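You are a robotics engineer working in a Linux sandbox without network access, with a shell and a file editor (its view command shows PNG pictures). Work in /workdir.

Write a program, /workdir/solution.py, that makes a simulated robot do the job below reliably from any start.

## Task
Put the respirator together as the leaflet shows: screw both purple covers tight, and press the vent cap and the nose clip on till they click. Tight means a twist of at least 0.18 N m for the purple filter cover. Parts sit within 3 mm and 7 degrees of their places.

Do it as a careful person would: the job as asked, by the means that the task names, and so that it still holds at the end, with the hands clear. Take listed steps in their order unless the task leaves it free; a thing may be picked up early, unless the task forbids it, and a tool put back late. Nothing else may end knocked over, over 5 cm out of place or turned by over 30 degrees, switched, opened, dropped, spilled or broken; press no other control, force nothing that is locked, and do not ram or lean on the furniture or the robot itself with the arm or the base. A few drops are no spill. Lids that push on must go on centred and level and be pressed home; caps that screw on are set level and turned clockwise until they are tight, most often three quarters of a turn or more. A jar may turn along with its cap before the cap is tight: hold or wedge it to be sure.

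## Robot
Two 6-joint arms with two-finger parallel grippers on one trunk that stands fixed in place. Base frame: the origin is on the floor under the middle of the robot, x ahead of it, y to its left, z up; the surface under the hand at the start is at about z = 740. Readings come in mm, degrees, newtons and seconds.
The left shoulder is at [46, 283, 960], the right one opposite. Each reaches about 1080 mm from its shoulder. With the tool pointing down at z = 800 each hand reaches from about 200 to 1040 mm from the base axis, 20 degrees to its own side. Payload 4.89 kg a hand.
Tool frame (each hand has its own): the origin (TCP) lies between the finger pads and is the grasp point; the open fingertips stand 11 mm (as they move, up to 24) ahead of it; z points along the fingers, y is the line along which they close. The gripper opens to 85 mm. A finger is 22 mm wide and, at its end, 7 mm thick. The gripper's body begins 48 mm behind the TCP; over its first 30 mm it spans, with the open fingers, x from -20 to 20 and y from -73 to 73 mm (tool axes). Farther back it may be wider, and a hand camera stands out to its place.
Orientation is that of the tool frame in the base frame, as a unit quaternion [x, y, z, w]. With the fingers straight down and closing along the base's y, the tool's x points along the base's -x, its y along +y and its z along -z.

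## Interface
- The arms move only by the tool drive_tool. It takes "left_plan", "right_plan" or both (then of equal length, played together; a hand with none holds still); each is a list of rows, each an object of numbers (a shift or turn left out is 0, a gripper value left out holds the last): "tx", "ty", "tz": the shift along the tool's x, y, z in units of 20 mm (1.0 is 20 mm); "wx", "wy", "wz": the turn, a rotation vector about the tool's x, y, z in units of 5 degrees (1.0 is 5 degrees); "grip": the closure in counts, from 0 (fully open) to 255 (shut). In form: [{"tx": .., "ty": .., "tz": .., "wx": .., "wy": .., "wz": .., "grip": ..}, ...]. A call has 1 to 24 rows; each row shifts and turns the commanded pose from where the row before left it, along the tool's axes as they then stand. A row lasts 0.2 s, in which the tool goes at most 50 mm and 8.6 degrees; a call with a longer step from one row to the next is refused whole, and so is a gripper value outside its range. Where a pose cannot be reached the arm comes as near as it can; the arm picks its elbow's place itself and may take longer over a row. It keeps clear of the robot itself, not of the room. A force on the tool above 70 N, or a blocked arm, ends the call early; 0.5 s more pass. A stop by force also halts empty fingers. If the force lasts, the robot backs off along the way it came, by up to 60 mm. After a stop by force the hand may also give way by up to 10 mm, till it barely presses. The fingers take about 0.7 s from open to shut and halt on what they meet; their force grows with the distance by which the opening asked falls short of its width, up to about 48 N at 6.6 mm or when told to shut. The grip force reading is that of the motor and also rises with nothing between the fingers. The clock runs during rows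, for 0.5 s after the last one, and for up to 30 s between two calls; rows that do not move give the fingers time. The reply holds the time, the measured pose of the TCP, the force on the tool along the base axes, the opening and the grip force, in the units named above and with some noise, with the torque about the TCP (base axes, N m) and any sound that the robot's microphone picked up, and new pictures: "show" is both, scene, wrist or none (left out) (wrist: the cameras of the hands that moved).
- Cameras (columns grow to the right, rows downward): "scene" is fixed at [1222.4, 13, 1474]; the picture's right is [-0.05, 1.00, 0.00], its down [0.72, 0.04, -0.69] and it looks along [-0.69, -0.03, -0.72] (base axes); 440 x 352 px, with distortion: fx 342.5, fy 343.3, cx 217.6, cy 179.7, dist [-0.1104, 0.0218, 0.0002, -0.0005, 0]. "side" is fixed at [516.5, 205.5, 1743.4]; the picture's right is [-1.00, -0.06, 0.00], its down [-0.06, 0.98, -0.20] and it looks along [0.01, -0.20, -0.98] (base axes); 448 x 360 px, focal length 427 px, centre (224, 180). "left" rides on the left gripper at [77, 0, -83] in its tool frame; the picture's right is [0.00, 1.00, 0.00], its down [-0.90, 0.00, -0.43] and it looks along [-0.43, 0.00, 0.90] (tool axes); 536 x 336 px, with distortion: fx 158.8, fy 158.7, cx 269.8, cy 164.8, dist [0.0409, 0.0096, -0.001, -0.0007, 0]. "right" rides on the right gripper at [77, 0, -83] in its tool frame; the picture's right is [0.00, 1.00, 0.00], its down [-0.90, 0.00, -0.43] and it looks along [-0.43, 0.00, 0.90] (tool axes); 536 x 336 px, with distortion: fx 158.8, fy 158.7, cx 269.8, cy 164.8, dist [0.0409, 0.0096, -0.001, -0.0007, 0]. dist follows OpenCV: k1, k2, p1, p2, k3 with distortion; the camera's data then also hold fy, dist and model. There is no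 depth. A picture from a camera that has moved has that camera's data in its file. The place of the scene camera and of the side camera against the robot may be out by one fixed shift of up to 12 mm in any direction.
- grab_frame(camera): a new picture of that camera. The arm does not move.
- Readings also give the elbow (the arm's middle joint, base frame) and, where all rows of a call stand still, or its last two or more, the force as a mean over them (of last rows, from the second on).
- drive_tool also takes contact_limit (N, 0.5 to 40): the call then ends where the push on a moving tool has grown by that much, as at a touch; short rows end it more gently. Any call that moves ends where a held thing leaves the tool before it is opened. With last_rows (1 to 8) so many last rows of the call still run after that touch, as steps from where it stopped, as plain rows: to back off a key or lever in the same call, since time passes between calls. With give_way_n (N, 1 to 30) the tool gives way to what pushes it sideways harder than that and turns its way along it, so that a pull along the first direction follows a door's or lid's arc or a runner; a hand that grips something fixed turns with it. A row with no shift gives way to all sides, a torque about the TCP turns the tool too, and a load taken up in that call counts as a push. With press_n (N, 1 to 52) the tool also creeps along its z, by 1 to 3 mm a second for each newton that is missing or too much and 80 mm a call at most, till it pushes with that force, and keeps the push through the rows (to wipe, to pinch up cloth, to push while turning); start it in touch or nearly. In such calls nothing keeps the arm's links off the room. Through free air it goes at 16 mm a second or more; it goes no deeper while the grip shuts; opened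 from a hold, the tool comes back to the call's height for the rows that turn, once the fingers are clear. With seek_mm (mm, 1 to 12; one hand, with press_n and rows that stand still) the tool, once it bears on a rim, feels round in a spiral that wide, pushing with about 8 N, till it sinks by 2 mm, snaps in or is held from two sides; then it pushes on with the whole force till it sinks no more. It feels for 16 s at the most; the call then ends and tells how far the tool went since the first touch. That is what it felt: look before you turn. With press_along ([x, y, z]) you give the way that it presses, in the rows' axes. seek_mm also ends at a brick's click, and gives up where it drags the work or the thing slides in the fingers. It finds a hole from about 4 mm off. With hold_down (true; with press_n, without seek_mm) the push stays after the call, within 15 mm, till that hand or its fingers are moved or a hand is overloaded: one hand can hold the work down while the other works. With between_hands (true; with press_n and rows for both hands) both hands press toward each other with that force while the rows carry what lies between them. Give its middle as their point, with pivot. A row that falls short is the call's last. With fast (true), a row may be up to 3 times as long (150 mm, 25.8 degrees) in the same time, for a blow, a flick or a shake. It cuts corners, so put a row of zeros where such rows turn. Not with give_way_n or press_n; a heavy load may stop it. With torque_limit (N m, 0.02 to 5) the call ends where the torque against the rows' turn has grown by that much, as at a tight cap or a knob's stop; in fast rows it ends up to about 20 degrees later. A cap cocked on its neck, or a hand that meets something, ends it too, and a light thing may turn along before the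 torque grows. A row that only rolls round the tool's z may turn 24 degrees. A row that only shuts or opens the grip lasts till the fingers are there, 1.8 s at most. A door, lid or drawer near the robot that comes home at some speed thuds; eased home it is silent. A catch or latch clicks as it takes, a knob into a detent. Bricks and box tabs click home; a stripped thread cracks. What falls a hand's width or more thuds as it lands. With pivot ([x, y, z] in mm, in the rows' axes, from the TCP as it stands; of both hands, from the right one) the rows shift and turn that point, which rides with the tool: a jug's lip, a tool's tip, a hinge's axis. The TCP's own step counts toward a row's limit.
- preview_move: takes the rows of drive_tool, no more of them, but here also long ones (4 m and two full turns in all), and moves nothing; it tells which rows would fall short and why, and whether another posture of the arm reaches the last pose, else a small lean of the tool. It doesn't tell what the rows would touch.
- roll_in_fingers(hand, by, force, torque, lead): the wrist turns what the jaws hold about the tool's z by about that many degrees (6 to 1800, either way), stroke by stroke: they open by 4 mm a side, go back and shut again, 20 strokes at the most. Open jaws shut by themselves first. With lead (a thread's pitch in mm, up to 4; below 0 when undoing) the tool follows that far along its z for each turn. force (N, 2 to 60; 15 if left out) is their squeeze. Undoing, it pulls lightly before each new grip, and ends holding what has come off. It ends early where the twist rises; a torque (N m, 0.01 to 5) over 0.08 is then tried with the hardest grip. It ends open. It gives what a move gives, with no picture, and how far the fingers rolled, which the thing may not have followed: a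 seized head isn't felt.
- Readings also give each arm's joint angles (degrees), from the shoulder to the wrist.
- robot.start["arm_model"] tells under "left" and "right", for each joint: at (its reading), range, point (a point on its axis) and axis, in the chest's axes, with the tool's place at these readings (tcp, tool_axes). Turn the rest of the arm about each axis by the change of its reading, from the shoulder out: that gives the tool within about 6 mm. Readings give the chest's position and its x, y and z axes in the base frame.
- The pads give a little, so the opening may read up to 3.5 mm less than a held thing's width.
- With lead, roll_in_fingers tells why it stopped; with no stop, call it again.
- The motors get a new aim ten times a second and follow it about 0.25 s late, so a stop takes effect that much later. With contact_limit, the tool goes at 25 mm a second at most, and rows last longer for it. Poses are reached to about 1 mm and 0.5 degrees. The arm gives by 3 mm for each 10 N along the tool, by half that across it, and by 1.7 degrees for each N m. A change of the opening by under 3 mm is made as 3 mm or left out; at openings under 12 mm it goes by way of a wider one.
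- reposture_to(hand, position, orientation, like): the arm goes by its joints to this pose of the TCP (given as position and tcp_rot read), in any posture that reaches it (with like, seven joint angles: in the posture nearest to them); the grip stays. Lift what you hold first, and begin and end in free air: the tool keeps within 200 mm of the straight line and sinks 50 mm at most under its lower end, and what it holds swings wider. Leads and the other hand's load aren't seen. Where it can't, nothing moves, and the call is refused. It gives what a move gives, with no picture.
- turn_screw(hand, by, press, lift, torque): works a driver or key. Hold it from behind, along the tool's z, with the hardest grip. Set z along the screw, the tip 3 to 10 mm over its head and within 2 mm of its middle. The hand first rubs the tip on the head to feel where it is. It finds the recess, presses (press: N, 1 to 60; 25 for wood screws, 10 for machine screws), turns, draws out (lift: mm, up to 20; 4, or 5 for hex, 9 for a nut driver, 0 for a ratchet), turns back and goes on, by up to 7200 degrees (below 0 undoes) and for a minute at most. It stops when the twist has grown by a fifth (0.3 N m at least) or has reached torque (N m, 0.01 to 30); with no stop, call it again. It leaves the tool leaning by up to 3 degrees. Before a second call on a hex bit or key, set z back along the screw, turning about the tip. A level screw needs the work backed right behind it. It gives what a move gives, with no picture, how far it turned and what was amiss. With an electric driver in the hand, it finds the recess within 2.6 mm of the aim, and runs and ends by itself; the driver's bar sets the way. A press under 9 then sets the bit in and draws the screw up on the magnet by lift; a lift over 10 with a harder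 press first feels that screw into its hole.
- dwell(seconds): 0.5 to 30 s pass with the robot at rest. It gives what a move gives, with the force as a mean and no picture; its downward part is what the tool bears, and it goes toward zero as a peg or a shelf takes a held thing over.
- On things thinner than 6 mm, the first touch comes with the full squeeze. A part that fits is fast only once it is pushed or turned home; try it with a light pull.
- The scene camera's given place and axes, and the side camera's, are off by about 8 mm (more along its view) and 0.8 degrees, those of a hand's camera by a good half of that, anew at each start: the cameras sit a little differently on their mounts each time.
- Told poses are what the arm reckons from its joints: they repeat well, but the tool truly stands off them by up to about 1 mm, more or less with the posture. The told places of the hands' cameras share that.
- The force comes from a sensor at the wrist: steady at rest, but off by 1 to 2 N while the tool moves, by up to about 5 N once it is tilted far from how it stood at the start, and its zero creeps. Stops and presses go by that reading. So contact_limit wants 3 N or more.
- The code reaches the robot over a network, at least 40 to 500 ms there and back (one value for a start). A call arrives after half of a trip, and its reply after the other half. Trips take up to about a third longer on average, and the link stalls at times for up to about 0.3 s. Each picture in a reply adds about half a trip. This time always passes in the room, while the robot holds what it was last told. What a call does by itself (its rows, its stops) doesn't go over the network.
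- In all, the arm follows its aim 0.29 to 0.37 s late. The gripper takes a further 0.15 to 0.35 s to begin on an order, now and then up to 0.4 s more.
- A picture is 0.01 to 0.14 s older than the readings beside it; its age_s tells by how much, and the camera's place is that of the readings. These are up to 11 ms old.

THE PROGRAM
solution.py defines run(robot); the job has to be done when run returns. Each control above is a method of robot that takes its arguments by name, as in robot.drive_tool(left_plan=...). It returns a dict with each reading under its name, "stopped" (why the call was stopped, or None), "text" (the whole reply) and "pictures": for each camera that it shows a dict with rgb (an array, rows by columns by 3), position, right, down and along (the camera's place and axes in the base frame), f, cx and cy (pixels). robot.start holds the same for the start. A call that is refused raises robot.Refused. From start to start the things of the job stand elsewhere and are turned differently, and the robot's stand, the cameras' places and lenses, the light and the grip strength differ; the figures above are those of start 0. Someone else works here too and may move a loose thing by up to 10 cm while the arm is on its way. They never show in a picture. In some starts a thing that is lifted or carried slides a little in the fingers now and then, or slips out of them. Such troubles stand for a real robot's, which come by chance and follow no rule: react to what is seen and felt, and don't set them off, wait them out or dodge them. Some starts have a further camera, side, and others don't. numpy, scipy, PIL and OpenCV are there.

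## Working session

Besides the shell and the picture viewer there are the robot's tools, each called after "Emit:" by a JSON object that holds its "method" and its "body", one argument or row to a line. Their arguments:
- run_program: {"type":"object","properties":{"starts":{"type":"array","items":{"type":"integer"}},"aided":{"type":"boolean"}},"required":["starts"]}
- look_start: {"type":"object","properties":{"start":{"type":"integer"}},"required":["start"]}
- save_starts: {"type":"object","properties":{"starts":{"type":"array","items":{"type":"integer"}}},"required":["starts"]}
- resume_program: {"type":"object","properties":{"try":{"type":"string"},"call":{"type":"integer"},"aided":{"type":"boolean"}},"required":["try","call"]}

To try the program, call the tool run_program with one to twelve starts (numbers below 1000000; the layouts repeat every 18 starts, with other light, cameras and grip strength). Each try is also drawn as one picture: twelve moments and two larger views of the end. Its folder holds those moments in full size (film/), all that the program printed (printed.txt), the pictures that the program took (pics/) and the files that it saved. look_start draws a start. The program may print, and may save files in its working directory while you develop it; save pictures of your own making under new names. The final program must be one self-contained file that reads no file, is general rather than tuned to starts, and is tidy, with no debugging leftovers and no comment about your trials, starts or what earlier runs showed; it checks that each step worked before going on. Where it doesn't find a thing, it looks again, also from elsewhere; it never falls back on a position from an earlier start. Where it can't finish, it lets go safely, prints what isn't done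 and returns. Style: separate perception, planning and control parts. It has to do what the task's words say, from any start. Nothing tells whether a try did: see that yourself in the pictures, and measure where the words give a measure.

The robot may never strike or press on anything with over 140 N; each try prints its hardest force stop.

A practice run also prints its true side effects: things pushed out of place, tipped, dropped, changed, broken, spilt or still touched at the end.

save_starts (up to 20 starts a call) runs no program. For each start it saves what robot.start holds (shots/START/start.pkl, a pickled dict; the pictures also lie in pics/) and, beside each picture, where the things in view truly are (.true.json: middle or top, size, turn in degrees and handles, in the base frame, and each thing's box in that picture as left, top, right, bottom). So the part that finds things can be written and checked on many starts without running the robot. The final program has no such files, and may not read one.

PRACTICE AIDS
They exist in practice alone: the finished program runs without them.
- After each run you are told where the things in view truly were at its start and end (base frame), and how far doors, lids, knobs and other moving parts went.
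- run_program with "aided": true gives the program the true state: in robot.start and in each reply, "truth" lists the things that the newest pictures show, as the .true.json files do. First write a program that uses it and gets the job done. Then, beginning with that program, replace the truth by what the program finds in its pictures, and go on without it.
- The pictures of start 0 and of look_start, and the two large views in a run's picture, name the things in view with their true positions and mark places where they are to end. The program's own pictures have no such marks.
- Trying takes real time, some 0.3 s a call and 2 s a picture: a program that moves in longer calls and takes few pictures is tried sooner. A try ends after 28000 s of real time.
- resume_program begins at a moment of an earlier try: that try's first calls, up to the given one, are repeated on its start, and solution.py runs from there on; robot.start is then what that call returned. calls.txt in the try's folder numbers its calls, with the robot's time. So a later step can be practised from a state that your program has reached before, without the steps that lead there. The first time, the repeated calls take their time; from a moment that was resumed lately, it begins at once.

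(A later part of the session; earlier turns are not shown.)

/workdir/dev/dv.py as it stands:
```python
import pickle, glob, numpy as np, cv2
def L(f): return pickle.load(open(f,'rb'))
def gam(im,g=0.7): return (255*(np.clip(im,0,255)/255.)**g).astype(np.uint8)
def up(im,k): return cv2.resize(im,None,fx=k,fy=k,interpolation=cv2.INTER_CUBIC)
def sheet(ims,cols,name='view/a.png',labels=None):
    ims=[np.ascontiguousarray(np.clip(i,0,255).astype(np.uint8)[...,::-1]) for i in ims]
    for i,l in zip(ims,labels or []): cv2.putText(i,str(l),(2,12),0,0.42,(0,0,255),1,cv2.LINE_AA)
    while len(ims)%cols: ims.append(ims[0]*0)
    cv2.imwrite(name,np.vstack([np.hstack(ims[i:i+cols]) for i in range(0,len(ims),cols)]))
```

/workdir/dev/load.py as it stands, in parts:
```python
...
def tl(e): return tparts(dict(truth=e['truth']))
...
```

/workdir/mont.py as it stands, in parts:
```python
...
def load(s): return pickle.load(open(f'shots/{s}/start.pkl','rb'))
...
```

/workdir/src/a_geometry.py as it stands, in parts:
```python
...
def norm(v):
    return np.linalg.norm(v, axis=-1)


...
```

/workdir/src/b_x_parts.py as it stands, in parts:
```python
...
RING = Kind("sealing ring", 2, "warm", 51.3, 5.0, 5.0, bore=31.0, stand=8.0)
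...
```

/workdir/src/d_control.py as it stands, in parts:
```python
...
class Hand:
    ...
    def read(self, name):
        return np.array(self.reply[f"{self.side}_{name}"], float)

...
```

Emit:
{"method": "run_program", "body": {
  "starts": [13,14,15,17,20,22,23,25,29,30,33,34],
  "aided": true
}}

```text
start 13: the program ran to its end; ended at 408 s after 284 calls; force stops 0; side effects: none; picture: runs/022_start13/film.png
truly, at the start (base frame, mm): respirator mask middle [678.0, 103.0, 789.0], turned 135.0 degrees; blue valve disc middle [836.0, 255.0, 754.0], turned 73.0 degrees; blue valve disc middle [648.0, -44.0, 754.0], turned 96.0 degrees; blue valve disc middle [360.0, -8.0, 754.0], turned -164.0 degrees; orange sealing ring middle [684.0, 277.0, 759.0], turned -135.0 degrees; grey filter cartridge middle [504.0, 163.0, 762.0], turned -92.0 degrees; white filter disc middle [780.0, 316.0, 759.0], turned -135.0 degrees; orange sealing ring middle [472.0, 65.0, 759.0], turned -135.0 degrees; grey filter cartridge middle [445.0, -165.0, 762.0], turned -114.0 degrees; white filter disc middle [433.0, -30.0, 759.0], turned -135.0 degrees; purple filter cover middle [945.0, 197.0, 769.0], turned 100.0 degrees; purple filter cover middle [517.0, -73.0, 769.0], turned 52.0 degrees; silver vent cap middle [644.0, 230.0, 759.0], turned -123.0 degrees; yellow nose clip middle [600.0, -6.0, 755.0], turned -168.0 degrees; leaflet middle [837.0, -117.0, 873.0], turned -141.0 degrees; teal project board middle [646.0, 104.0, 748.0], turned -135.0 degrees
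truly, at the end (base frame, mm): respirator mask middle [678.0, 103.0, 789.0], turned 135.0 degrees; blue valve disc middle [710.0, 70.0, 822.0], turned 76.0 degrees; blue valve disc middle [646.0, 135.0, 822.0], turned 92.0 degrees; blue valve disc middle [715.0, 139.0, 824.0], turned -165.0 degrees; orange sealing ring middle [673.0, 283.0, 759.0], turned -133.0 degrees; grey filter cartridge middle [504.0, 163.0, 762.0], turned -92.0 degrees; white filter disc middle [780.0, 316.0, 759.0], turned -135.0 degrees; orange sealing ring middle [799.0, 53.0, 751.0], turned 175.0 degrees; grey filter cartridge middle [445.0, -165.0, 762.0], turned -114.0 degrees; white filter disc middle [433.0, -30.0, 759.0], turned -135.0 degrees; purple filter cover middle [945.0, 197.0, 769.0], turned 100.0 degrees; purple filter cover middle [517.0, -73.0, 769.0], turned 52.0 degrees; silver vent cap middle [644.0, 230.0, 759.0], turned -123.0 degrees; yellow nose clip middle [600.0, -6.0, 755.0], turned -168.0 degrees; teal project board middle [646.0, 104.0, 748.0], turned -135.0 degrees; leaflet middle [837.0, -117.0, 873.0], turned -141.0 degrees
last step 3 cpu 39 pics 61 | s3[45] !pick: Failed the fingers did not close on the sealing ring | s3[47] !pick: Dropped the sealing ring is no longer in the fingers | s3[51] !attempt: Dropped the sealing ring is no longer in the fingers | s3[55] !pick: Dropped the sealing ring is no longer in the fingers | s3[57] !pick: Dropped the sealing ring is no longer in the fingers | s3[61] !pick: Failed the fingers did not close on the sealing ring

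start 14: the program ran to its end; ended at 526 s after 332 calls; force stops 0; side effects: none; picture: runs/022_start14/film.png
truly, at the start (base frame, mm): respirator mask middle [716.0, -108.0, 789.0], turned -135.0 degrees; blue valve disc middle [614.0, -156.0, 754.0], turned -4.0 degrees; blue valve disc middle [468.0, -40.0, 750.0], turned 130.0 degrees; blue valve disc middle [540.0, -54.0, 754.0], turned -60.0 degrees; orange sealing ring middle [720.0, 100.0, 759.0], turned -135.0 degrees; grey filter cartridge middle [637.0, 21.0, 762.0], turned 116.0 degrees; white filter disc middle [815.0, 139.0, 759.0], turned -135.0 degrees; orange sealing ring middle [508.0, -112.0, 759.0], turned -135.0 degrees; grey filter cartridge middle [421.0, -260.0, 762.0], turned 66.0 degrees; white filter disc middle [469.0, -207.0, 759.0], turned -135.0 degrees; purple filter cover middle [955.0, 133.0, 769.0], turned -75.0 degrees; purple filter cover middle [381.0, -172.0, 769.0], turned -28.0 degrees; silver vent cap middle [862.0, -8.0, 759.0], turned 28.0 degrees; yellow nose clip middle [588.0, -367.0, 755.0], turned 166.0 degrees; teal project board middle [681.0, -73.0, 748.0], turned -135.0 degrees
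truly, at the end (base frame, mm): respirator mask middle [716.0, -108.0, 789.0], turned -135.0 degrees; blue valve disc middle [683.0, -141.0, 822.0], turned -3.0 degrees; blue valve disc middle [679.0, -72.0, 824.0], turned 130.0 degrees; blue valve disc middle [749.0, -75.0, 822.0], turned -60.0 degrees; orange sealing ring middle [684.0, -140.0, 819.0], turned -72.0 degrees; grey filter cartridge middle [637.0, 20.0, 762.0], turned 116.0 degrees; white filter disc middle [815.0, 139.0, 759.0], turned -135.0 degrees; orange sealing ring middle [726.0, -136.0, 826.0], turned -136.0 degrees; grey filter cartridge middle [421.0, -260.0, 762.0], turned 66.0 degrees; white filter disc middle [469.0, -207.0, 759.0], turned -135.0 degrees; purple filter cover middle [955.0, 133.0, 769.0], turned -75.0 degrees; purple filter cover middle [381.0, -172.0, 769.0], turned -28.0 degrees; silver vent cap middle [862.0, -8.0, 759.0], turned 28.0 degrees; yellow nose clip middle [588.0, -367.0, 755.0], turned 166.0 degrees; small red hexagon middle [1162.0, 224.0, 748.0], turned -135.0 degrees; teal project board middle [681.0, -73.0, 748.0], turned -135.0 degrees
last step 4 cpu 53 pics 75 | s4[51] !pick: Dropped the sealing ring is no longer in the fingers | s4[53] !pick: Dropped the sealing ring is no longer in the fingers | s4[55] !pick: Dropped the sealing ring is no longer in the fingers | s4[57] !pick: Dropped the sealing ring is no longer in the fingers | s4[61] !attempt: Dropped the sealing ring is no longer in the fingers | s4[75] !pick: Failed no loose sealing ring is in sight

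start 15: the program ran to its end; ended at 1075 s after 612 calls; force stops 0; side effects: none; picture: runs/022_start15/film.png
truly, at the start (base frame, mm): respirator mask middle [681.0, -73.0, 789.0], turned -135.0 degrees; blue valve disc middle [909.0, 161.0, 754.0], turned -72.0 degrees; blue valve disc middle [708.0, 235.0, 754.0], turned -19.0 degrees; blue valve disc middle [409.0, -100.0, 754.0], turned 36.0 degrees; orange sealing ring middle [684.0, 136.0, 759.0], turned -135.0 degrees; grey filter cartridge middle [795.0, 37.0, 762.0], turned -24.0 degrees; white filter disc middle [780.0, 175.0, 759.0], turned -135.0 degrees; orange sealing ring middle [472.0, -76.0, 759.0], turned -135.0 degrees; grey filter cartridge middle [502.0, 17.0, 762.0], turned 150.0 degrees; white filter disc middle [433.0, -172.0, 759.0], turned -135.0 degrees; purple filter cover middle [799.0, 266.0, 769.0], turned -48.0 degrees; purple filter cover middle [559.0, -245.0, 769.0], turned 53.0 degrees; silver vent cap middle [827.0, -37.0, 759.0], turned -49.0 degrees; yellow nose clip middle [600.0, 88.0, 755.0], turned 114.0 degrees; teal project board middle [646.0, -37.0, 748.0], turned -135.0 degrees; leaflet middle [869.0, -230.0, 873.0], turned -132.0 degrees
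truly, at the end (base frame, mm): respirator mask middle [680.0, -73.0, 789.0], turned -135.0 degrees; blue valve disc middle [713.0, -40.0, 822.0], turned -72.0 degrees; blue valve disc middle [648.0, -105.0, 822.0], turned -24.0 degrees; blue valve disc middle [643.0, -36.0, 824.0], turned 38.0 degrees; orange sealing ring middle [648.0, -106.0, 819.0], turned -131.0 degrees; grey filter cartridge middle [649.0, -106.0, 835.0], turned -19.0 degrees; white filter disc middle [648.0, -106.0, 848.0], turned -136.0 degrees; orange sealing ring middle [712.0, -40.0, 819.0], turned -131.0 degrees; grey filter cartridge middle [713.0, -40.0, 835.0], turned 146.0 degrees; white filter disc middle [712.0, -40.0, 848.0], turned -131.0 degrees; purple filter cover middle [713.0, -40.0, 843.0], turned -57.0 degrees; purple filter cover middle [648.0, -105.0, 843.0], turned 38.0 degrees; silver vent cap middle [644.0, -36.0, 824.0], turned -49.0 degrees; yellow nose clip middle [713.0, -105.0, 817.0], turned 45.0 degrees
last step 12 cpu 55 pics 103 | s0[30] !pick: Failed the valve disc is not where it was seen | s3[49] !pick: Dropped the sealing ring is no longer in the fingers | s3[51] * 381.4 [] the held thing left the tool; the commanded pose is now the  at [682.5, 134.6,  | s3[51] !pick: Dropped the part left the fingers | s3[53] * 400.8 [] the held thing left the tool; the commanded pose is now the  at [681.6, 134.5,  | s3[53] !pick: Dropped the part left the fingers

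start 17: the program ran to its end; ended at 996 s after 594 calls; force stops 0; side effects: none; picture: runs/022_start17/film.png
truly, at the start (base frame, mm): respirator mask middle [752.0, -2.0, 789.0], turned -135.0 degrees; blue valve disc middle [649.0, 127.0, 754.0], turned 143.0 degrees; blue valve disc middle [576.0, -168.0, 754.0], turned -60.0 degrees; blue valve disc middle [502.0, -184.0, 754.0], turned 103.0 degrees; orange sealing ring middle [755.0, 206.0, 759.0], turned -135.0 degrees; grey filter cartridge middle [875.0, 342.0, 762.0], turned -163.0 degrees; white filter disc middle [851.0, 245.0, 759.0], turned -135.0 degrees; orange sealing ring middle [543.0, -6.0, 759.0], turned -135.0 degrees; grey filter cartridge middle [629.0, -120.0, 762.0], turned -158.0 degrees; white filter disc middle [504.0, -101.0, 759.0], turned -135.0 degrees; purple filter cover middle [945.0, 112.0, 769.0], turned -158.0 degrees; purple filter cover middle [548.0, -252.0, 769.0], turned -46.0 degrees; silver vent cap middle [840.0, 123.0, 759.0], turned -68.0 degrees; yellow nose clip middle [436.0, -127.0, 755.0], turned -90.0 degrees; leaflet middle [880.0, -240.0, 873.0], turned -139.0 degrees; teal project board middle [716.0, 33.0, 748.0], turned -135.0 degrees
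truly, at the end (base frame, mm): respirator mask middle [750.0, -2.0, 789.0], turned -135.0 degrees; blue valve disc middle [718.0, -35.0, 822.0], turned 139.0 degrees; blue valve disc middle [783.0, 30.0, 822.0], turned -55.0 degrees; blue valve disc middle [714.0, 35.0, 824.0], turned 112.0 degrees; orange sealing ring middle [718.0, -35.0, 819.0], turned -132.0 degrees; grey filter cartridge middle [784.0, 30.0, 835.0], turned -168.0 degrees; white filter disc middle [718.0, -35.0, 848.0], turned -131.0 degrees; orange sealing ring middle [784.0, 31.0, 819.0], turned -131.0 degrees; grey filter cartridge middle [718.0, -35.0, 835.0], turned -158.0 degrees; white filter disc middle [783.0, 31.0, 848.0], turned -132.0 degrees; purple filter cover middle [718.0, -35.0, 843.0], turned -168.0 degrees; purple filter cover middle [783.0, 30.0, 843.0], turned -65.0 degrees; silver vent cap middle [714.0, 35.0, 824.0], turned -67.0 degrees; yellow nose clip middle [783.0, -35.0, 817.0], turned -135.0 degrees
last step 12 cpu 52 pics 96 |

start 20: the program ran to its end; ended at 1006 s after 579 calls; force stops 0; side effects: none; picture: runs/022_start20/film.png
truly, at the start (base frame, mm): respirator mask middle [716.0, -37.0, 789.0], turned -135.0 degrees; blue valve disc middle [875.0, 40.0, 754.0], turned -134.0 degrees; blue valve disc middle [824.0, 3.0, 754.0], turned -4.0 degrees; blue valve disc middle [558.0, -271.0, 754.0], turned -50.0 degrees; orange sealing ring middle [720.0, 171.0, 759.0], turned -135.0 degrees; grey filter cartridge middle [614.0, 153.0, 762.0], turned 62.0 degrees; white filter disc middle [815.0, 210.0, 759.0], turned -135.0 degrees; orange sealing ring middle [508.0, -41.0, 759.0], turned -135.0 degrees; grey filter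 cartridge middle [658.0, -166.0, 762.0], turned 152.0 degrees; white filter disc middle [469.0, -136.0, 759.0], turned -135.0 degrees; purple filter cover middle [784.0, 101.0, 769.0], turned 62.0 degrees; purple filter cover middle [419.0, -209.0, 769.0], turned -119.0 degrees; silver vent cap middle [985.0, 148.0, 759.0], turned 62.0 degrees; yellow nose clip middle [491.0, 37.0, 755.0], turned 59.0 degrees; teal project board middle [681.0, -2.0, 748.0], turned -135.0 degrees
truly, at the end (base frame, mm): respirator mask middle [717.0, -35.0, 789.0], turned -136.0 degrees; blue valve disc middle [750.0, -3.0, 822.0], turned -128.0 degrees; blue valve disc middle [684.0, -67.0, 822.0], turned -9.0 degrees; blue valve disc middle [680.0, 2.0, 824.0], turned -49.0 degrees; orange sealing ring middle [685.0, -68.0, 819.0], turned -132.0 degrees; grey filter cartridge middle [750.0, -3.0, 835.0], turned 58.0 degrees; white filter disc middle [685.0, -67.0, 848.0], turned -132.0 degrees; orange sealing ring middle [750.0, -3.0, 819.0], turned -133.0 degrees; grey filter cartridge middle [684.0, -67.0, 835.0], turned 157.0 degrees; white filter disc middle [750.0, -3.0, 848.0], turned -133.0 degrees; purple filter cover middle [684.0, -67.0, 843.0], turned 49.0 degrees; purple filter cover middle [750.0, -3.0, 843.0], turned -129.0 degrees; silver vent cap middle [680.0, 2.0, 824.0], turned 32.0 degrees; yellow nose clip middle [749.0, -68.0, 817.0], turned 44.0 degrees
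last step 12 cpu 52 pics 97 |

start 22: the program ran to its end; ended at 965 s after 583 calls; force stops 0; side effects: none; picture: runs/022_start22/film.png
truly, at the start (base frame, mm): respirator mask middle [681.0, -73.0, 789.0], turned -135.0 degrees; blue valve disc middle [595.0, 59.0, 754.0], turned 44.0 degrees; blue valve disc middle [821.0, -22.0, 754.0], turned 53.0 degrees; blue valve disc middle [433.0, -275.0, 754.0], turned -126.0 degrees; orange sealing ring middle [684.0, 136.0, 759.0], turned -135.0 degrees; grey filter cartridge middle [704.0, 227.0, 762.0], turned -108.0 degrees; white filter disc middle [780.0, 175.0, 759.0], turned -135.0 degrees; orange sealing ring middle [472.0, -76.0, 759.0], turned -135.0 degrees; grey filter cartridge middle [354.0, -124.0, 762.0], turned -121.0 degrees; white filter disc middle [433.0, -172.0, 759.0], turned -135.0 degrees; purple filter cover middle [551.0, -21.0, 769.0], turned 130.0 degrees; purple filter cover middle [554.0, -162.0, 769.0], turned -17.0 degrees; silver vent cap middle [928.0, 63.0, 759.0], turned -166.0 degrees; yellow nose clip middle [557.0, -322.0, 755.0], turned -52.0 degrees; teal project board middle [646.0, -37.0, 748.0], turned -135.0 degrees
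truly, at the end (base frame, mm): respirator mask middle [681.0, -73.0, 789.0], turned -136.0 degrees; blue valve disc middle [649.0, -105.0, 822.0], turned 50.0 degrees; blue valve disc middle [714.0, -41.0, 822.0], turned 54.0 degrees; blue valve disc middle [645.0, -36.0, 824.0], turned -126.0 degrees; orange sealing ring middle [648.0, -105.0, 819.0], turned -132.0 degrees; grey filter cartridge middle [715.0, -41.0, 835.0], turned -115.0 degrees; white filter disc middle [649.0, -106.0, 848.0], turned -132.0 degrees; orange sealing ring middle [714.0, -41.0, 819.0], turned -132.0 degrees; grey filter cartridge middle [649.0, -105.0, 835.0], turned -121.0 degrees; white filter disc middle [714.0, -41.0, 848.0], turned -133.0 degrees; purple filter cover middle [714.0, -41.0, 843.0], turned 113.0 degrees; purple filter cover middle [648.0, -105.0, 843.0], turned -34.0 degrees; silver vent cap middle [645.0, -36.0, 824.0], turned 173.0 degrees; yellow nose clip middle [713.0, -106.0, 817.0], turned -136.0 degrees
last step 12 cpu 51 pics 95 |

start 23: the program ran to its end; ended at 1044 s after 622 calls; force stops 0; side effects: none; picture: runs/022_start23/film.png
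truly, at the start (base frame, mm): respirator mask middle [746.0, -33.0, 789.0], turned 130.0 degrees; blue valve disc middle [617.0, 88.0, 754.0], turned -154.0 degrees; blue valve disc middle [744.0, 276.0, 754.0], turned -118.0 degrees; blue valve disc middle [559.0, -101.0, 754.0], turned 151.0 degrees; orange sealing ring middle [720.0, 171.0, 759.0], turned -135.0 degrees; grey filter cartridge middle [791.0, 100.0, 762.0], turned -135.0 degrees; white filter disc middle [815.0, 210.0, 759.0], turned -135.0 degrees; orange sealing ring middle [508.0, -41.0, 759.0], turned -135.0 degrees; grey filter cartridge middle [617.0, -156.0, 762.0], turned -172.0 degrees; white filter disc middle [469.0, -136.0, 759.0], turned -135.0 degrees; purple filter cover middle [932.0, 105.0, 769.0], turned -31.0 degrees; purple filter cover middle [531.0, -295.0, 769.0], turned 29.0 degrees; silver vent cap middle [667.0, 213.0, 759.0], turned -176.0 degrees; yellow nose clip middle [592.0, -228.0, 755.0], turned 164.0 degrees; teal project board middle [681.0, -2.0, 748.0], turned -135.0 degrees; leaflet middle [920.0, -173.0, 873.0], turned -132.0 degrees
truly, at the end (base frame, mm): respirator mask middle [745.0, -33.0, 789.0], turned 130.0 degrees; blue valve disc middle [716.0, 3.0, 822.0], turned -157.0 degrees; blue valve disc middle [785.0, 1.0, 824.0], turned -116.0 degrees; blue valve disc middle [775.0, -68.0, 822.0], turned 167.0 degrees; orange sealing ring middle [716.0, 2.0, 819.0], turned -106.0 degrees; grey filter cartridge middle [717.0, 2.0, 835.0], turned -135.0 degrees; white filter disc middle [717.0, 2.0, 848.0], turned -106.0 degrees; orange sealing ring middle [774.0, -68.0, 819.0], turned -136.0 degrees; grey filter cartridge middle [775.0, -69.0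, 835.0], turned -174.0 degrees; white filter disc middle [776.0, -68.0, 848.0], turned -138.0 degrees; purple filter cover middle [716.0, 3.0, 843.0], turned -60.0 degrees; purple filter cover middle [775.0, -68.0, 843.0], turned 16.0 degrees; silver vent cap middle [785.0, 0.0, 824.0], turned -176.0 degrees; yellow nose clip middle [710.0, -62.0, 817.0], turned 130.0 degrees
last step 12 cpu 61 pics 105 | s4[50] * 370.7 ['heard: thud'] the held thing left the tool; the commanded pose is now the at [60 | s4[50] !aim_at_seat: Dropped the part left the fingers

start 25: the program ran to its end; ended at 999 s after 559 calls; force stops 0; side effects: none; picture: runs/022_start25/film.png
truly, at the start (base frame, mm): respirator mask middle [681.0, -2.0, 789.0], turned -135.0 degrees; blue valve disc middle [900.0, 237.0, 754.0], turned 41.0 degrees; blue valve disc middle [392.0, -28.0, 754.0], turned -59.0 degrees; blue valve disc middle [539.0, 98.0, 754.0], turned 49.0 degrees; orange sealing ring middle [684.0, 206.0, 759.0], turned -135.0 degrees; grey filter cartridge middle [748.0, 156.0, 762.0], turned 162.0 degrees; white filter disc middle [780.0, 245.0, 759.0], turned -135.0 degrees; orange sealing ring middle [472.0, -6.0, 759.0], turned -135.0 degrees; grey filter cartridge middle [472.0, -239.0, 762.0], turned -146.0 degrees; white filter disc middle [433.0, -101.0, 759.0], turned -135.0 degrees; purple filter cover middle [595.0, 128.0, 769.0], turned -142.0 degrees; purple filter cover middle [382.0, -165.0, 769.0], turned 49.0 degrees; silver vent cap middle [710.0, 296.0, 759.0], turned 133.0 degrees; yellow nose clip middle [598.0, -191.0, 755.0], turned -20.0 degrees; teal project board middle [646.0, 33.0, 748.0], turned -135.0 degrees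; leaflet middle [853.0, -197.0, 873.0], turned -132.0 degrees
truly, at the end (base frame, mm): respirator mask middle [681.0, -2.0, 789.0], turned -135.0 degrees; blue valve disc middle [713.0, 31.0, 822.0], turned 37.0 degrees; blue valve disc middle [644.0, 35.0, 824.0], turned -55.0 degrees; blue valve disc middle [648.0, -34.0, 822.0], turned 51.0 degrees; orange sealing ring middle [648.0, -35.0, 819.0], turned -131.0 degrees; grey filter cartridge middle [649.0, -35.0, 835.0], turned 157.0 degrees; white filter disc middle [649.0, -35.0, 848.0], turned -132.0 degrees; orange sealing ring middle [714.0, 31.0, 819.0], turned -131.0 degrees; grey filter cartridge middle [714.0, 31.0, 835.0], turned -141.0 degrees; white filter disc middle [713.0, 32.0, 848.0], turned -141.0 degrees; purple filter cover middle [648.0, -34.0, 843.0], turned -150.0 degrees; purple filter cover middle [713.0, 31.0, 843.0], turned 44.0 degrees; silver vent cap middle [644.0, 35.0, 824.0], turned 138.0 degrees; yellow nose clip middle [713.0, -34.0, 817.0], turned 45.0 degrees
last step 12 cpu 50 pics 93 |

start 29: the program ran to its end; ended at 1054 s after 593 calls; force stops 0; side effects: none; picture: runs/022_start29/film.png
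truly, at the start (base frame, mm): respirator mask middle [752.0, -73.0, 789.0], turned -135.0 degrees; blue valve disc middle [653.0, -133.0, 754.0], turned -20.0 degrees; blue valve disc middle [710.0, -250.0, 754.0], turned -180.0 degrees; blue valve disc middle [660.0, 112.0, 754.0], turned -93.0 degrees; orange sealing ring middle [755.0, 136.0, 759.0], turned -135.0 degrees; grey filter cartridge middle [805.0, 255.0, 762.0], turned 12.0 degrees; white filter disc middle [851.0, 175.0, 759.0], turned -135.0 degrees; orange sealing ring middle [543.0, -76.0, 759.0], turned -135.0 degrees; grey filter cartridge middle [626.0, -190.0, 762.0], turned 139.0 degrees; white filter disc middle [504.0, -172.0, 759.0], turned -135.0 degrees; purple filter cover middle [907.0, 60.0, 769.0], turned 72.0 degrees; purple filter cover middle [598.0, -342.0, 769.0], turned -93.0 degrees; silver vent cap middle [847.0, -7.0, 759.0], turned 117.0 degrees; yellow nose clip middle [550.0, 27.0, 755.0], turned -50.0 degrees; teal project board middle [716.0, -37.0, 748.0], turned -135.0 degrees; leaflet middle [943.0, -251.0, 873.0], turned -126.0 degrees
truly, at the end (base frame, mm): respirator mask middle [750.0, -74.0, 789.0], turned -135.0 degrees; blue valve disc middle [718.0, -106.0, 822.0], turned -17.0 degrees; blue valve disc middle [782.0, -41.0, 822.0], turned 174.0 degrees; blue valve disc middle [714.0, -37.0, 824.0], turned -69.0 degrees; orange sealing ring middle [717.0, -105.0, 819.0], turned 155.0 degrees; grey filter cartridge middle [783.0, -41.0, 835.0], turned 36.0 degrees; white filter disc middle [718.0, -107.0, 848.0], turned -56.0 degrees; orange sealing ring middle [783.0, -41.0, 819.0], turned -131.0 degrees; grey filter cartridge middle [719.0, -106.0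, 835.0], turned 134.0 degrees; white filter disc middle [783.0, -41.0, 848.0], turned -132.0 degrees; purple filter cover middle [783.0, -41.0, 843.0], turned 62.0 degrees; purple filter cover middle [718.0, -106.0, 843.0], turned -101.0 degrees; silver vent cap middle [714.0, -37.0, 824.0], turned 123.0 degrees; yellow nose clip middle [783.0, -106.0, 817.0], turned -135.0 degrees
last step 12 cpu 54 pics 101 | s11[87] !pick: Failed the filter cover is not where it was seen | s12[94] !pick: Failed the filter cover is not where it was seen | s12[96] !pick: Failed the filter cover is not where it was seen

start 30: the program ran to its end; ended at 913 s after 477 calls; force stops 0; side effects: none; picture: runs/022_start30/film.png
truly, at the start (base frame, mm): respirator mask middle [716.0, -108.0, 789.0], turned -135.0 degrees; blue valve disc middle [758.0, 189.0, 754.0], turned -157.0 degrees; blue valve disc middle [904.0, -22.0, 754.0], turned 78.0 degrees; blue valve disc middle [679.0, -243.0, 754.0], turned -118.0 degrees; orange sealing ring middle [720.0, 100.0, 759.0], turned -135.0 degrees; grey filter cartridge middle [805.0, -2.0, 762.0], turned -150.0 degrees; white filter disc middle [815.0, 139.0, 759.0], turned -135.0 degrees; orange sealing ring middle [508.0, -112.0, 759.0], turned -135.0 degrees; grey filter cartridge middle [582.0, -216.0, 762.0], turned -125.0 degrees; white filter disc middle [469.0, -207.0, 759.0], turned -135.0 degrees; purple filter cover middle [834.0, 222.0, 769.0], turned -133.0 degrees; purple filter cover middle [406.0, -171.0, 769.0], turned -45.0 degrees; silver vent cap middle [964.0, 96.0, 759.0], turned -76.0 degrees; yellow nose clip middle [590.0, -371.0, 755.0], turned 50.0 degrees; leaflet middle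 [846.0, -316.0, 873.0], turned -135.0 degrees; teal project board middle [681.0, -73.0, 748.0], turned -135.0 degrees
truly, at the end (base frame, mm): respirator mask middle [716.0, -108.0, 789.0], turned -135.0 degrees; blue valve disc middle [679.0, -71.0, 824.0], turned -124.0 degrees; blue valve disc middle [748.0, -76.0, 822.0], turned 59.0 degrees; blue valve disc middle [684.0, -141.0, 822.0], turned -116.0 degrees; orange sealing ring middle [684.0, -140.0, 819.0], turned -71.0 degrees; grey filter cartridge middle [805.0, -2.0, 762.0], turned -150.0 degrees; white filter disc middle [815.0, 139.0, 759.0], turned -135.0 degrees; orange sealing ring middle [784.0, -155.0, 772.0], turned -151.0 degrees; grey filter cartridge middle [582.0, -216.0, 762.0], turned -125.0 degrees; white filter disc middle [469.0, -207.0, 759.0], turned -135.0 degrees; purple filter cover middle [834.0, 222.0, 769.0], turned -133.0 degrees; purple filter cover middle [406.0, -171.0, 769.0], turned -45.0 degrees; silver vent cap middle [965.0, 96.0, 759.0], turned -76.0 degrees; yellow nose clip middle [590.0, -371.0, 755.0], turned 50.0 degrees; teal project board middle [681.0, -73.0, 748.0], turned -135.0 degrees; small red hexagon middle [1162.0, 224.0, 748.0], turned -135.0 degrees
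last step 4 cpu 123 pics 122 | s4[54] !attempt: Dropped the sealing ring is no longer in the fingers | s4[68] !pick: Failed no loose sealing ring is in sight | s4[82] !pick: Failed no loose sealing ring is in sight | s4[96] !pick: Failed no loose sealing ring is in sight | s4[110] !pick: Failed no loose sealing ring is in sight | s4[122] !pick: Failed no loose sealing ring is in sight

start 33: the program ran to its end; ended at 1095 s after 553 calls; force stops 0; side effects: none; picture: runs/022_start33/film.png
truly, at the start (base frame, mm): respirator mask middle [681.0, -73.0, 789.0], turned -135.0 degrees; blue valve disc middle [909.0, 161.0, 754.0], turned -72.0 degrees; blue valve disc middle [708.0, 235.0, 754.0], turned -19.0 degrees; blue valve disc middle [409.0, -100.0, 754.0], turned 36.0 degrees; orange sealing ring middle [684.0, 136.0, 759.0], turned -135.0 degrees; grey filter cartridge middle [795.0, 37.0, 762.0], turned -24.0 degrees; white filter disc middle [780.0, 175.0, 759.0], turned -135.0 degrees; orange sealing ring middle [472.0, -76.0, 759.0], turned -135.0 degrees; grey filter cartridge middle [502.0, 17.0, 762.0], turned 150.0 degrees; white filter disc middle [433.0, -172.0, 759.0], turned -135.0 degrees; purple filter cover middle [799.0, 266.0, 769.0], turned -48.0 degrees; purple filter cover middle [559.0, -245.0, 769.0], turned 53.0 degrees; silver vent cap middle [827.0, -37.0, 759.0], turned -49.0 degrees; yellow nose clip middle [600.0, 88.0, 755.0], turned 114.0 degrees; leaflet middle [869.0, -230.0, 873.0], turned -132.0 degrees; teal project board middle [646.0, -37.0, 748.0], turned -135.0 degrees
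truly, at the end (base frame, mm): respirator mask middle [680.0, -73.0, 789.0], turned -135.0 degrees; blue valve disc middle [643.0, -36.0, 824.0], turned -74.0 degrees; blue valve disc middle [648.0, -106.0, 822.0], turned 41.0 degrees; orange sealing ring middle [648.0, -105.0, 819.0], turned -138.0 degrees; grey filter cartridge middle [649.0, -106.0, 835.0], turned -19.0 degrees; white filter disc middle [648.0, -106.0, 848.0], turned -131.0 degrees; orange sealing ring middle [712.0, -40.0, 819.0], turned -131.0 degrees; grey filter cartridge middle [713.0, -40.0, 835.0], turned 146.0 degrees; white filter disc middle [712.0, -40.0, 848.0], turned -132.0 degrees; purple filter cover middle [713.0, -40.0, 843.0], turned -56.0 degrees; purple filter cover middle [648.0, -105.0, 843.0], turned 38.0 degrees; silver vent cap middle [644.0, -36.0, 824.0], turned -49.0 degrees; yellow nose clip middle [713.0, -105.0, 817.0], turned 45.0 degrees
last step 12 cpu 50 pics 93 |

start 34: the program ran to its end; ended at 1036 s after 588 calls; force stops 0; side effects: none; picture: runs/022_start34/film.png
truly, at the start (base frame, mm): respirator mask middle [716.0, -108.0, 789.0], turned -135.0 degrees; blue valve disc middle [696.0, 48.0, 754.0], turned -135.0 degrees; blue valve disc middle [534.0, -227.0, 754.0], turned -47.0 degrees; blue valve disc middle [631.0, -13.0, 754.0], turned -65.0 degrees; orange sealing ring middle [720.0, 100.0, 759.0], turned -135.0 degrees; grey filter cartridge middle [791.0, 30.0, 762.0], turned -135.0 degrees; white filter disc middle [815.0, 139.0, 759.0], turned -135.0 degrees; orange sealing ring middle [508.0, -112.0, 759.0], turned -135.0 degrees; grey filter cartridge middle [572.0, -299.0, 762.0], turned 47.0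 degrees; white filter disc middle [469.0, -207.0, 759.0], turned -135.0 degrees; purple filter cover middle [984.0, 52.0, 769.0], turned -90.0 degrees; purple filter cover middle [394.0, -151.0, 769.0], turned 50.0 degrees; silver vent cap middle [594.0, -157.0, 759.0], turned 6.0 degrees; yellow nose clip middle [617.0, -237.0, 755.0], turned 168.0 degrees; teal project board middle [681.0, -73.0, 748.0], turned -135.0 degrees; leaflet middle [932.0, -259.0, 873.0], turned -130.0 degrees
truly, at the end (base frame, mm): respirator mask middle [714.0, -107.0, 789.0], turned -135.0 degrees; blue valve disc middle [746.0, -75.0, 822.0], turned -99.0 degrees; blue valve disc middle [677.0, -71.0, 824.0], turned -41.0 degrees; blue valve disc middle [681.0, -140.0, 822.0], turned -67.0 degrees; orange sealing ring middle [682.0, -140.0, 819.0], turned -72.0 degrees; grey filter cartridge middle [682.0, -140.0, 835.0], turned -125.0 degrees; white filter disc middle [682.0, -140.0, 848.0], turned -71.0 degrees; orange sealing ring middle [746.0, -75.0, 819.0], turned -131.0 degrees; grey filter cartridge middle [747.0, -74.0, 835.0], turned 54.0 degrees; white filter disc middle [747.0, -74.0, 848.0], turned -132.0 degrees; purple filter cover middle [746.0, -75.0, 843.0], turned -129.0 degrees; purple filter cover middle [682.0, -140.0, 843.0], turned 42.0 degrees; silver vent cap middle [677.0, -71.0, 824.0], turned 6.0 degrees; yellow nose clip middle [747.0, -140.0, 817.0], turned -135.0 degrees
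last step 12 cpu 52 pics 99 | s7[68] NOT HOME True -3.0 | s11[87] !pick: Failed the filter cover is not where it was seen
```

```bash
cd /workdir && for s in 13 14 15 23 30; do echo == $s; grep -E "ring|left the" runs/022_start$s/trace.txt | grep -v stock | cut -c1-170; done; python3 - <<'E'
exec(open('/workdir/dev/load.py').read())
for s in (13,14,15,23,30):
    d=L(f'/workdir/runs/022_start{s}/data.pkl'); print(s)
    for i,e in enumerate(d['log'][:66]):
        if e['step'] in(3,4) and e['tag'] in('approach','aim_at_seat','locate_mask') : print('  ',i,e['tag'],e['pose'][:4].round(1),e['opening'],e['grip'],[(t['centre'],t['tilt']) for k,t in tl(e) if k is RING and norm(e['pose'][:2]-t['centre'][:2])<70])
E
```

```text
== 13
  !pick: Failed the fingers did not close on the sealing ring
  !pick: Dropped the sealing ring is no longer in the fingers
[49] t=327 pick sealing ring left at [471.5  64.1 828.1 145.3  -0.   -0. ] hold [-0.6 -0.  21.2  0.   0.   0. ] w=41.6 g=1.6
  !attempt: Dropped the sealing ring is no longer in the fingers
  !pick: Dropped the sealing ring is no longer in the fingers
  !pick: Dropped the sealing ring is no longer in the fingers
  !pick: Failed the fingers did not close on the sealing ring
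== 14
[46] t=308 pick sealing ring left at [719.  100.2 827.5 145.2   0.2  -0.2] hold [-0.6 -0.  21.4  0.   0.   0. ] w=41.7 g=1.5
  !pick: Dropped the sealing ring is no longer in the fingers
  !pick: Dropped the sealing ring is no longer in the fingers
  !pick: Dropped the sealing ring is no longer in the fingers
  !pick: Dropped the sealing ring is no longer in the fingers
[59] t=440 pick sealing ring right at [ 502.5 -115.4  827.7  144.8   -0.    -0. ] hold [ 0.2 -0.  22.   0.   0.   0. ] w=42.0 g=1.7
  !attempt: Dropped the sealing ring is no longer in the fingers
  !pick: Failed no loose sealing ring is in sight
== 15
  !pick: Dropped the sealing ring is no longer in the fingers
     * 381.4 [] the held thing left the tool; the commanded pose is now the  at [682.5, 134.6, 828.0]
  !pick: Dropped the part left the fingers
     * 400.8 [] the held thing left the tool; the commanded pose is now the  at [681.6, 134.5, 810.9]
  !pick: Dropped the part left the fingers
[55] t=421 pick sealing ring left at [681.6 134.4 827.7 144.8   0.1  -0. ] hold [-0.   0.  21.1  0.   0.   0. ] w=42.0 g=1.6
[60] t=475 pick sealing ring right at [472.5 -76.5 828.1 144.6  -0.   -0. ] hold [-0.2 -0.  21.7  0.   0.   0. ] w=42.0 g=1.5
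== 23
[45] t=318 pick sealing ring left at [719.2 171.4 827.5 145.3  -0.   -0.1] hold [-0.1  0.  20.4  0.   0.   0. ] w=42.3 g=0.9
[50] t=369 pick sealing ring right at [508.1 -40.9 827.9 144.8  -0.1  -0.2] hold [ 0.6 -0.  21.3  0.   0.   0. ] w=40.0 g=2.3
     * 370.7 ['heard: thud'] the held thing left the tool; the commanded pose is now the at [600.0, -50.6, 929.4]
  !aim_at_seat: Dropped the part left the fingers
[60] t=440 pick sealing ring right at [508.9 -43.4 828.2 144.8   0.1   0.1] hold [-0.4  0.  21.4  0.   0.   0. ] w=40.0 g=2.0
== 30
[47] t=373 pick sealing ring left at [719.2 100.9 827.8 144.9  -0.5  -0.1] hold [-0.2 -0.  21.2  0.   0.   0. ] w=40.9 g=1.7
[52] t=430 pick sealing ring right at [ 509.  -112.8  828.5  144.8   -0.1   -0.2] hold [-0.3  0.  21.7  0.   0.   0. ] w=41.6 g=1.9
  !attempt: Dropped the sealing ring is no longer in the fingers
  !pick: Failed no loose sealing ring is in sight
  !pick: Failed no loose sealing ring is in sight
  !pick: Failed no loose sealing ring is in sight
  !pick: Failed no loose sealing ring is in sight
  !pick: Failed no loose sealing ring is in sight
13
   44 approach [684.7 276.9 831.1 175. ] 64.4 0.1 [([684.0, 277.0, 759.0], 0)]
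   46 approach [472.3  65.4 827.5 144.8] 64.4 0.1 [([472.0, 65.0, 759.0], 0)]
   48 approach [471.4  64.2 828.2 144.8] 64.4 0.1 [([472.0, 64.0, 759.0], 0)]
   49 locate_mask [733.   63.3 950.9 145.3] 41.2 0.1 [([799.0, 53.0, 751.0], 0)]
   50 aim_at_seat [645.7 135.  902.7 149.4] 41.2 0.0 []
   54 approach [684.9 276.6 831.1 245. ] 64.4 0.0 [([685.0, 277.0, 759.0], 0)]
   56 approach [680.5 278.2 830.5 245. ] 64.4 0.0 [([681.0, 279.0, 759.0], 0)]
   58 approach [674.6 280.1 822.5 245. ] 64.4 0.1 [([675.0, 280.0, 759.0], 17)]
   59 approach [652.6 286.9 827.6 163.4] 64.4 0.1 [([675.0, 280.0, 759.0], 17)]
   60 approach [674.7 279.2 830.8 195.1] 64.4 0.0 [([675.0, 280.0, 759.0], 17)]
14
   45 approach [719.3 100.2 828.  145.2] 64.4 0.1 [([720.0, 100.0, 759.0], 0)]
   46 locate_mask [776.  -80.7 950.9 205. ] 41.7 2.1 [([776.0, -80.0, 932.0], 0)]
   47 aim_at_seat [ 682.6 -139.6  901.9  209.7] 41.7 1.4 [([683.0, -140.0, 883.0], 0)]
   48 locate_mask [773.3 -73.6 950.1 209.8] 26.9 0.1 []
   50 approach [ 506.9 -112.7  828.1  144.9] 63.9 0.1 [([508.0, -112.0, 759.0], 0)]
   52 approach [ 505.3 -112.8  827.6  145.4] 63.6 0.1 [([507.0, -112.0, 759.0], 0)]
   54 approach [ 505.3 -113.3  827.9  144.9] 63.6 0.1 [([506.0, -114.0, 759.0], 0)]
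   56 approach [ 503.6 -115.1  827.8  144.9] 63.6 0.0 [([505.0, -115.0, 759.0], 0)]
   58 approach [ 502.7 -114.6  827.8  144.9] 63.6 0.1 [([504.0, -115.0, 759.0], 0)]
   59 locate_mask [ 770.4 -146.1  950.9  144.8] 41.7 0.0 [([726.0, -136.0, 826.0], 29)]
   60 aim_at_seat [747.4 -75.3 902.7 150.2] 41.7 0.1 [([726.0, -136.0, 826.0], 29)]
15
   48 approach [683.8 135.6 827.7 144.8] 64.0 0.0 [([684.0, 136.0, 759.0], 0)]
   50 approach [683.3 134.7 827.9 145.2] 64.4 0.1 [([684.0, 135.0, 759.0], 0)]
   52 approach [682.1 134.4 827.5 145.2] 64.4 0.1 [([683.0, 135.0, 759.0], 0)]
   54 approach [682.2 134.1 827.9 144.8] 64.4 0.2 [([683.0, 135.0, 759.0], 0)]
   55 locate_mask [ 736.  -110.7  950.1  144.8] 41.6 2.3 [([736.0, -111.0, 928.0], 1)]
   56 aim_at_seat [ 648.2 -105.9  901.1  150.3] 41.6 2.0 [([649.0, -106.0, 879.0], 1)]
   57 locate_mask [ 738.4 -106.4  950.5  150.3] 26.8 0.1 []
   59 approach [473.  -75.9 828.6 145.1] 64.4 0.0 [([472.0, -76.0, 759.0], 0)]
   60 locate_mask [ 735.  -112.5  950.8  144.6] 42.0 1.9 [([735.0, -113.0, 931.0], 0)]
   61 aim_at_seat [713.  -40.2 902.3 150.2] 42.0 1.5 [([713.0, -40.0, 883.0], 0)]
   62 locate_mask [ 738.5 -106.3  950.5  150.2] 26.8 0.1 []
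23
   44 approach [719.1 171.6 828.  144.8] 64.1 0.2 [([720.0, 171.0, 759.0], 0)]
   45 locate_mask [812.  -38.8 950.3 175. ] 42.3 1.9 [([812.0, -39.0, 932.0], 0)]
   46 aim_at_seat [716.4   2.4 900.7 175. ] 42.3 1.7 [([717.0, 2.0, 883.0], 0)]
   47 locate_mask [812.8 -38.7 951.3 174.8] 26.7 0.0 []
   49 approach [508.3 -41.1 827.9 144.8] 64.1 0.0 [([508.0, -41.0, 759.0], 0)]
   59 approach [509.  -43.5 828.5 144.9] 64.1 0.0 [([508.0, -42.0, 759.0], 0)]
   60 locate_mask [800.2 -72.2 950.9 144.8] 40.0 2.1 [([799.0, -72.0, 932.0], 0)]
   61 aim_at_seat [776.1 -69.2 902.4 144.8] 40.0 1.8 [([775.0, -69.0, 883.0], 0)]
   62 locate_mask [800.9 -72.4 950.2 144.9] 26.7 0.1 [([775.0, -68.0, 819.0], 0)]
30
   46 approach [719.9 100.7 828.3 144.9] 64.0 0.1 [([720.0, 100.0, 759.0], 0)]
   47 locate_mask [777.5 -79.5 951.1 205.1] 40.9 1.8 [([778.0, -79.0, 932.0], 0)]
   48 aim_at_seat [ 683.8 -140.6  902.6  209.9] 40.9 2.0 [([684.0, -140.0, 884.0], 0)]
   49 locate_mask [773.5 -74.3 950.8 209.9] 26.8 0.1 []
   51 approach [ 509.8 -112.8  828.4  144.8] 64.0 0.0 [([508.0, -112.0, 759.0], 0)]
   52 locate_mask [ 771.3 -145.8  950.4  144.9] 41.2 0.1 [([784.0, -155.0, 772.0], 62)]
   53 aim_at_seat [750.2 -74.9 902.6 150.3] 41.2 0.0 []
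```

```bash
cd /workdir && cat dev/e4.py | head -40; grep -il ring dev/e*.py; grep -h -i -n "ring" runs/00*/printed.txt runs/01[0-3]*/printed.txt | cut -c1-200 | head -40
```

```text
MOUNT=np.array([-.34,-1.98,2.21,-.70,-.37,.27])
NAMES=dict(valve='valve',ring='ring',disc='white',cart='cartridge',vent='vent',cover='cover',clip='clip')
def pick(A,kind,near,width,tipz,squeeze,tag,yaw=None):
    (P,N),judge,h=PART[kind]; yaw=135 if yaw is None else yaw; R=down(yaw)
    A.go(np.r_[A.aim[0][:2],910]); A.go(np.r_[near,910]-R[:,0]*70,R); A.grip(width+22); A.go(np.r_[near,880]-R[:,0]*70,R)
    v=A.look(tag+'_top'); t=min((t for t in A.truth if NAMES[kind] in t['name']),key=lambda t:np.hypot(*(np.array(t['centre'][:2])-near)))
    print(t['centre'],t['yaw']); x=fit([v],P,N,np.r_[t['centre'][:2],749,t['yaw']],judge,(0,1,3) if kind=='clip' else (0,1))
    if kind=='clip': R=down(x[3])
    A.go(np.r_[x[:2],880],R); A.go(np.r_[x[:2],749+tipz+tip(width)+8],R); A.go(np.r_[x[:2],749+tipz+tip(width)],R,step=5,say='at part')
    A.look(tag+'_open'); A.grip(width-squeeze if squeeze<20 else 0); A.wait('held'); A.look(tag+'_shut'); z=A.pose()[0][2]-749; off=R.T@np.r_[x[:2]-A.pose()[0][:2],0]; off[1]=0
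    A.go(np.r_[x[:2],930],step=30,say='lifted')
    return z,off
def mask(A,tag,R):
    A.go(np.r_[643,-133,930]-R[:,0]*70,R); v=A.look(tag+'_mask')
    return fit([v],*rounded(149.4,159.4,20.4,16),[642,-132,749,138],plate_judge,(0,1,3),far_only=True)
def seat(m,xy): return m[:2]+(spin(m[3])@np.r_[xy,0])[:2]
def above(A,xy,z,off,R,tag):
    p=np.r_[xy,z]-R@off; A.go(np.r_[p[:2],930],R); A.go(p+[0,0,5],R); A.go(p,R,step=3,say='above'); A.look(tag+'_above'); return p
def done(A,m,tag):
    A.go(np.r_[A.aim[0][:2],900],step=20,say='clear'); A.go(np.r_[m[:2],880]-A.aim[1][:,0]*60); A.look(tag+'_done'); print([(t['name'],t['centre'],t['tilt'],t['foot_top_z']) for t in A.truth if t['centre'][2]>780 and t['name']!='leaflet'])
def run(robot):
    A=Arm(robot,'right',MOUNT); B=Arm(robot,'left'); B.go([400,550,1150]); R=down(135)
    for tag,near,xy,zs in[('v1',[504,35],(46,0),66),('v2',[712,-4],(0,-52),68)]:
        z,off=pick(A,'valve',np.array(near),12,3.5,2,tag); m=mask(A,tag,R); p=above(A,seat(m,xy),749+zs+12+z,off,R,tag)
        A.go(p-[0,0,16],R,step=1,contact_limit=4,say='insert'); print('   bottom at',A.pose()[0][2]-z-749); A.wait('rest'); A.look(tag+'_in'); A.grip(20); done(A,m,tag)
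    tag='r1'; z,off=pick(A,'ring',np.array([437,-112]),51,10,2,tag); m=mask(A,tag,R); p=above(A,seat(m,(46,0)),749+80+6+z-8,off,R,tag)
    A.go(p-[0,0,12],R,step=1,contact_limit=4,say='insert'); print('   bottom at',A.pose()[0][2]-z+8-749); A.wait('rest'); A.look(tag+'_in'); A.rel([0,0,.7]); A.grip(58); done(A,m,tag)
    tag='vent'; z,off=pick(A,'vent',np.array([773,-73]),39,9,30,tag); m=mask(A,tag,R); R=down(m[3]-90); p=above(A,seat(m,(0,-52)),749+68+15+z,off,R,tag)
    A.go(p-[0,0,24],R,step=1,contact_limit=4,say='insert'); print('   bottom at',A.pose()[0][2]-z-749); A.wait('rest'); A.look(tag+'_in')
    for i in range(8): A.rel([0,0,-1.5],say='push'); print('   bottom at',A.pose()[0][2]-z-749)
    A.rel([0,0,10],say='ease'); A.grip(50); done(A,m,tag)
    tag='clip'; R=down(135); z,off=pick(A,'clip',np.array([426,-339]),20,3,30,tag); m=mask(A,tag,R); R=down(m[3]); p=above(A,seat(m,(0,46)),749+72+z,off,R,tag)
    A.go(p-[0,0,18],R,step=1,contact_limit=4,say='insert'); print('   bottom at',A.pose()[0][2]-z-749); A.wait('rest'); A.look(tag+'_in')
    for i in range(8): A.rel([0,0,-1.5],say='push'); print('   bottom at',A.pose()[0][2]-z-749)
    A.rel([0,0,10],say='ease'); A.grip(28); done(A,m,tag)
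dev/e2.py
dev/e3.py
dev/e4.py
dev/e4lib.py
dev/e5.py
dev/e6.py
dev/e7.py
dev/e8.py
18:at ring err [0.1 0.2 0.2]: t=277.6 p=[436.2, -111.0, 778.4] F=[-0.7, -0.1, 0.8] M=[0.02, -0.09, 0.0] w=60.1 g=0.2 
21:[{'name': 'orange sealing ring', 'centre': [649.0, 100.0, 759.0], 'size': [51.0, 51.0, 5.0], 'yaw': -135.0, 'tilt': 0, 'foot_top_z': [757.0, 762.0]}, {'name': 'orange sealing ring', 'centre': [437.
25:[{'name': 'orange sealing ring', 'centre': [649.0, 100.0, 759.0], 'size': [51.0, 51.0, 5.0], 'yaw': -135.0, 'tilt': 0, 'foot_top_z': [757.0, 762.0]}, {'name': 'orange sealing ring', 'centre': [436.
29:[{'name': 'orange sealing ring', 'centre': [649.0, 100.0, 759.0], 'size': [51.0, 51.0, 5.0], 'yaw': -135.0, 'tilt': 0, 'foot_top_z': [757.0, 762.0]}, {'name': 'orange sealing ring', 'centre': [436.
33:[{'name': 'orange sealing ring', 'centre': [649.0, 100.0, 759.0], 'size': [51.0, 51.0, 5.0], 'yaw': -135.0, 'tilt': 0, 'foot_top_z': [757.0, 762.0]}, {'name': 'orange sealing ring', 'centre': [436.
36:[{'name': 'orange sealing ring', 'centre': [649.0, 100.0, 759.0], 'size': [51.0, 51.0, 5.0], 'yaw': -135.0, 'tilt': 0, 'foot_top_z': [757.0, 762.0]}, {'name': 'orange sealing ring', 'centre': [436.
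4:at ring err [-0.  -0.2 -0.1]: t=96.5 p=[435.9, -111.5, 777.8] F=[-0.6, 0.2, 0.6] M=[-0.03, -0.1, 0.02] w=60.1 g=0.1 
13:at ring err [ 0.1 -0.3  0.6]: t=116.7 p=[435.5, -112.0, 779.0] F=[-0.5, 0.3, 0.6] M=[-0.05, -0.07, 0.0] w=60.1 g=0.1 
22:at ring err [ 0.4  0.  -0.4]: t=137.0 p=[435.5, -112.1, 778.7] F=[-0.3, 0.4, 0.5] M=[-0.07, -0.06, 0.0] w=60.5 g=0.1 
15:[('respirator mask', [644.0, -133.0, 789.0], 138.0, 0, [749.0, 829.0]), ('blue valve disc', [609.0, -102.0, 822.0], 27.0, 0, [817.0, 828.0]), ('orange sealing ring', [609.0, -102.0, 819.0], -135.0,
40:[('respirator mask', [644.0, -133.0, 789.0], 138.0, 0, [749.0, 829.0]), ('blue valve disc', [609.0, -102.0, 822.0], 27.0, 0, [817.0, 828.0]), ('orange sealing ring', [609.0, -102.0, 819.0], -135.0,
55:[('respirator mask', [644.0, -133.0, 789.0], 138.0, 0, [749.0, 829.0]), ('blue valve disc', [609.0, -102.0, 822.0], 27.0, 0, [817.0, 828.0]), ('orange sealing ring', [609.0, -102.0, 819.0], -135.0,
69:31.700000000000045 [('respirator mask', [643.0, -132.0, 789.0], 138.0, 0, [749.0, 829.0]), ('blue valve disc', [609.0, -102.0, 822.0], 27.0, 0, [817.0, 828.0]), ('orange sealing ring', [608.0, -102
```

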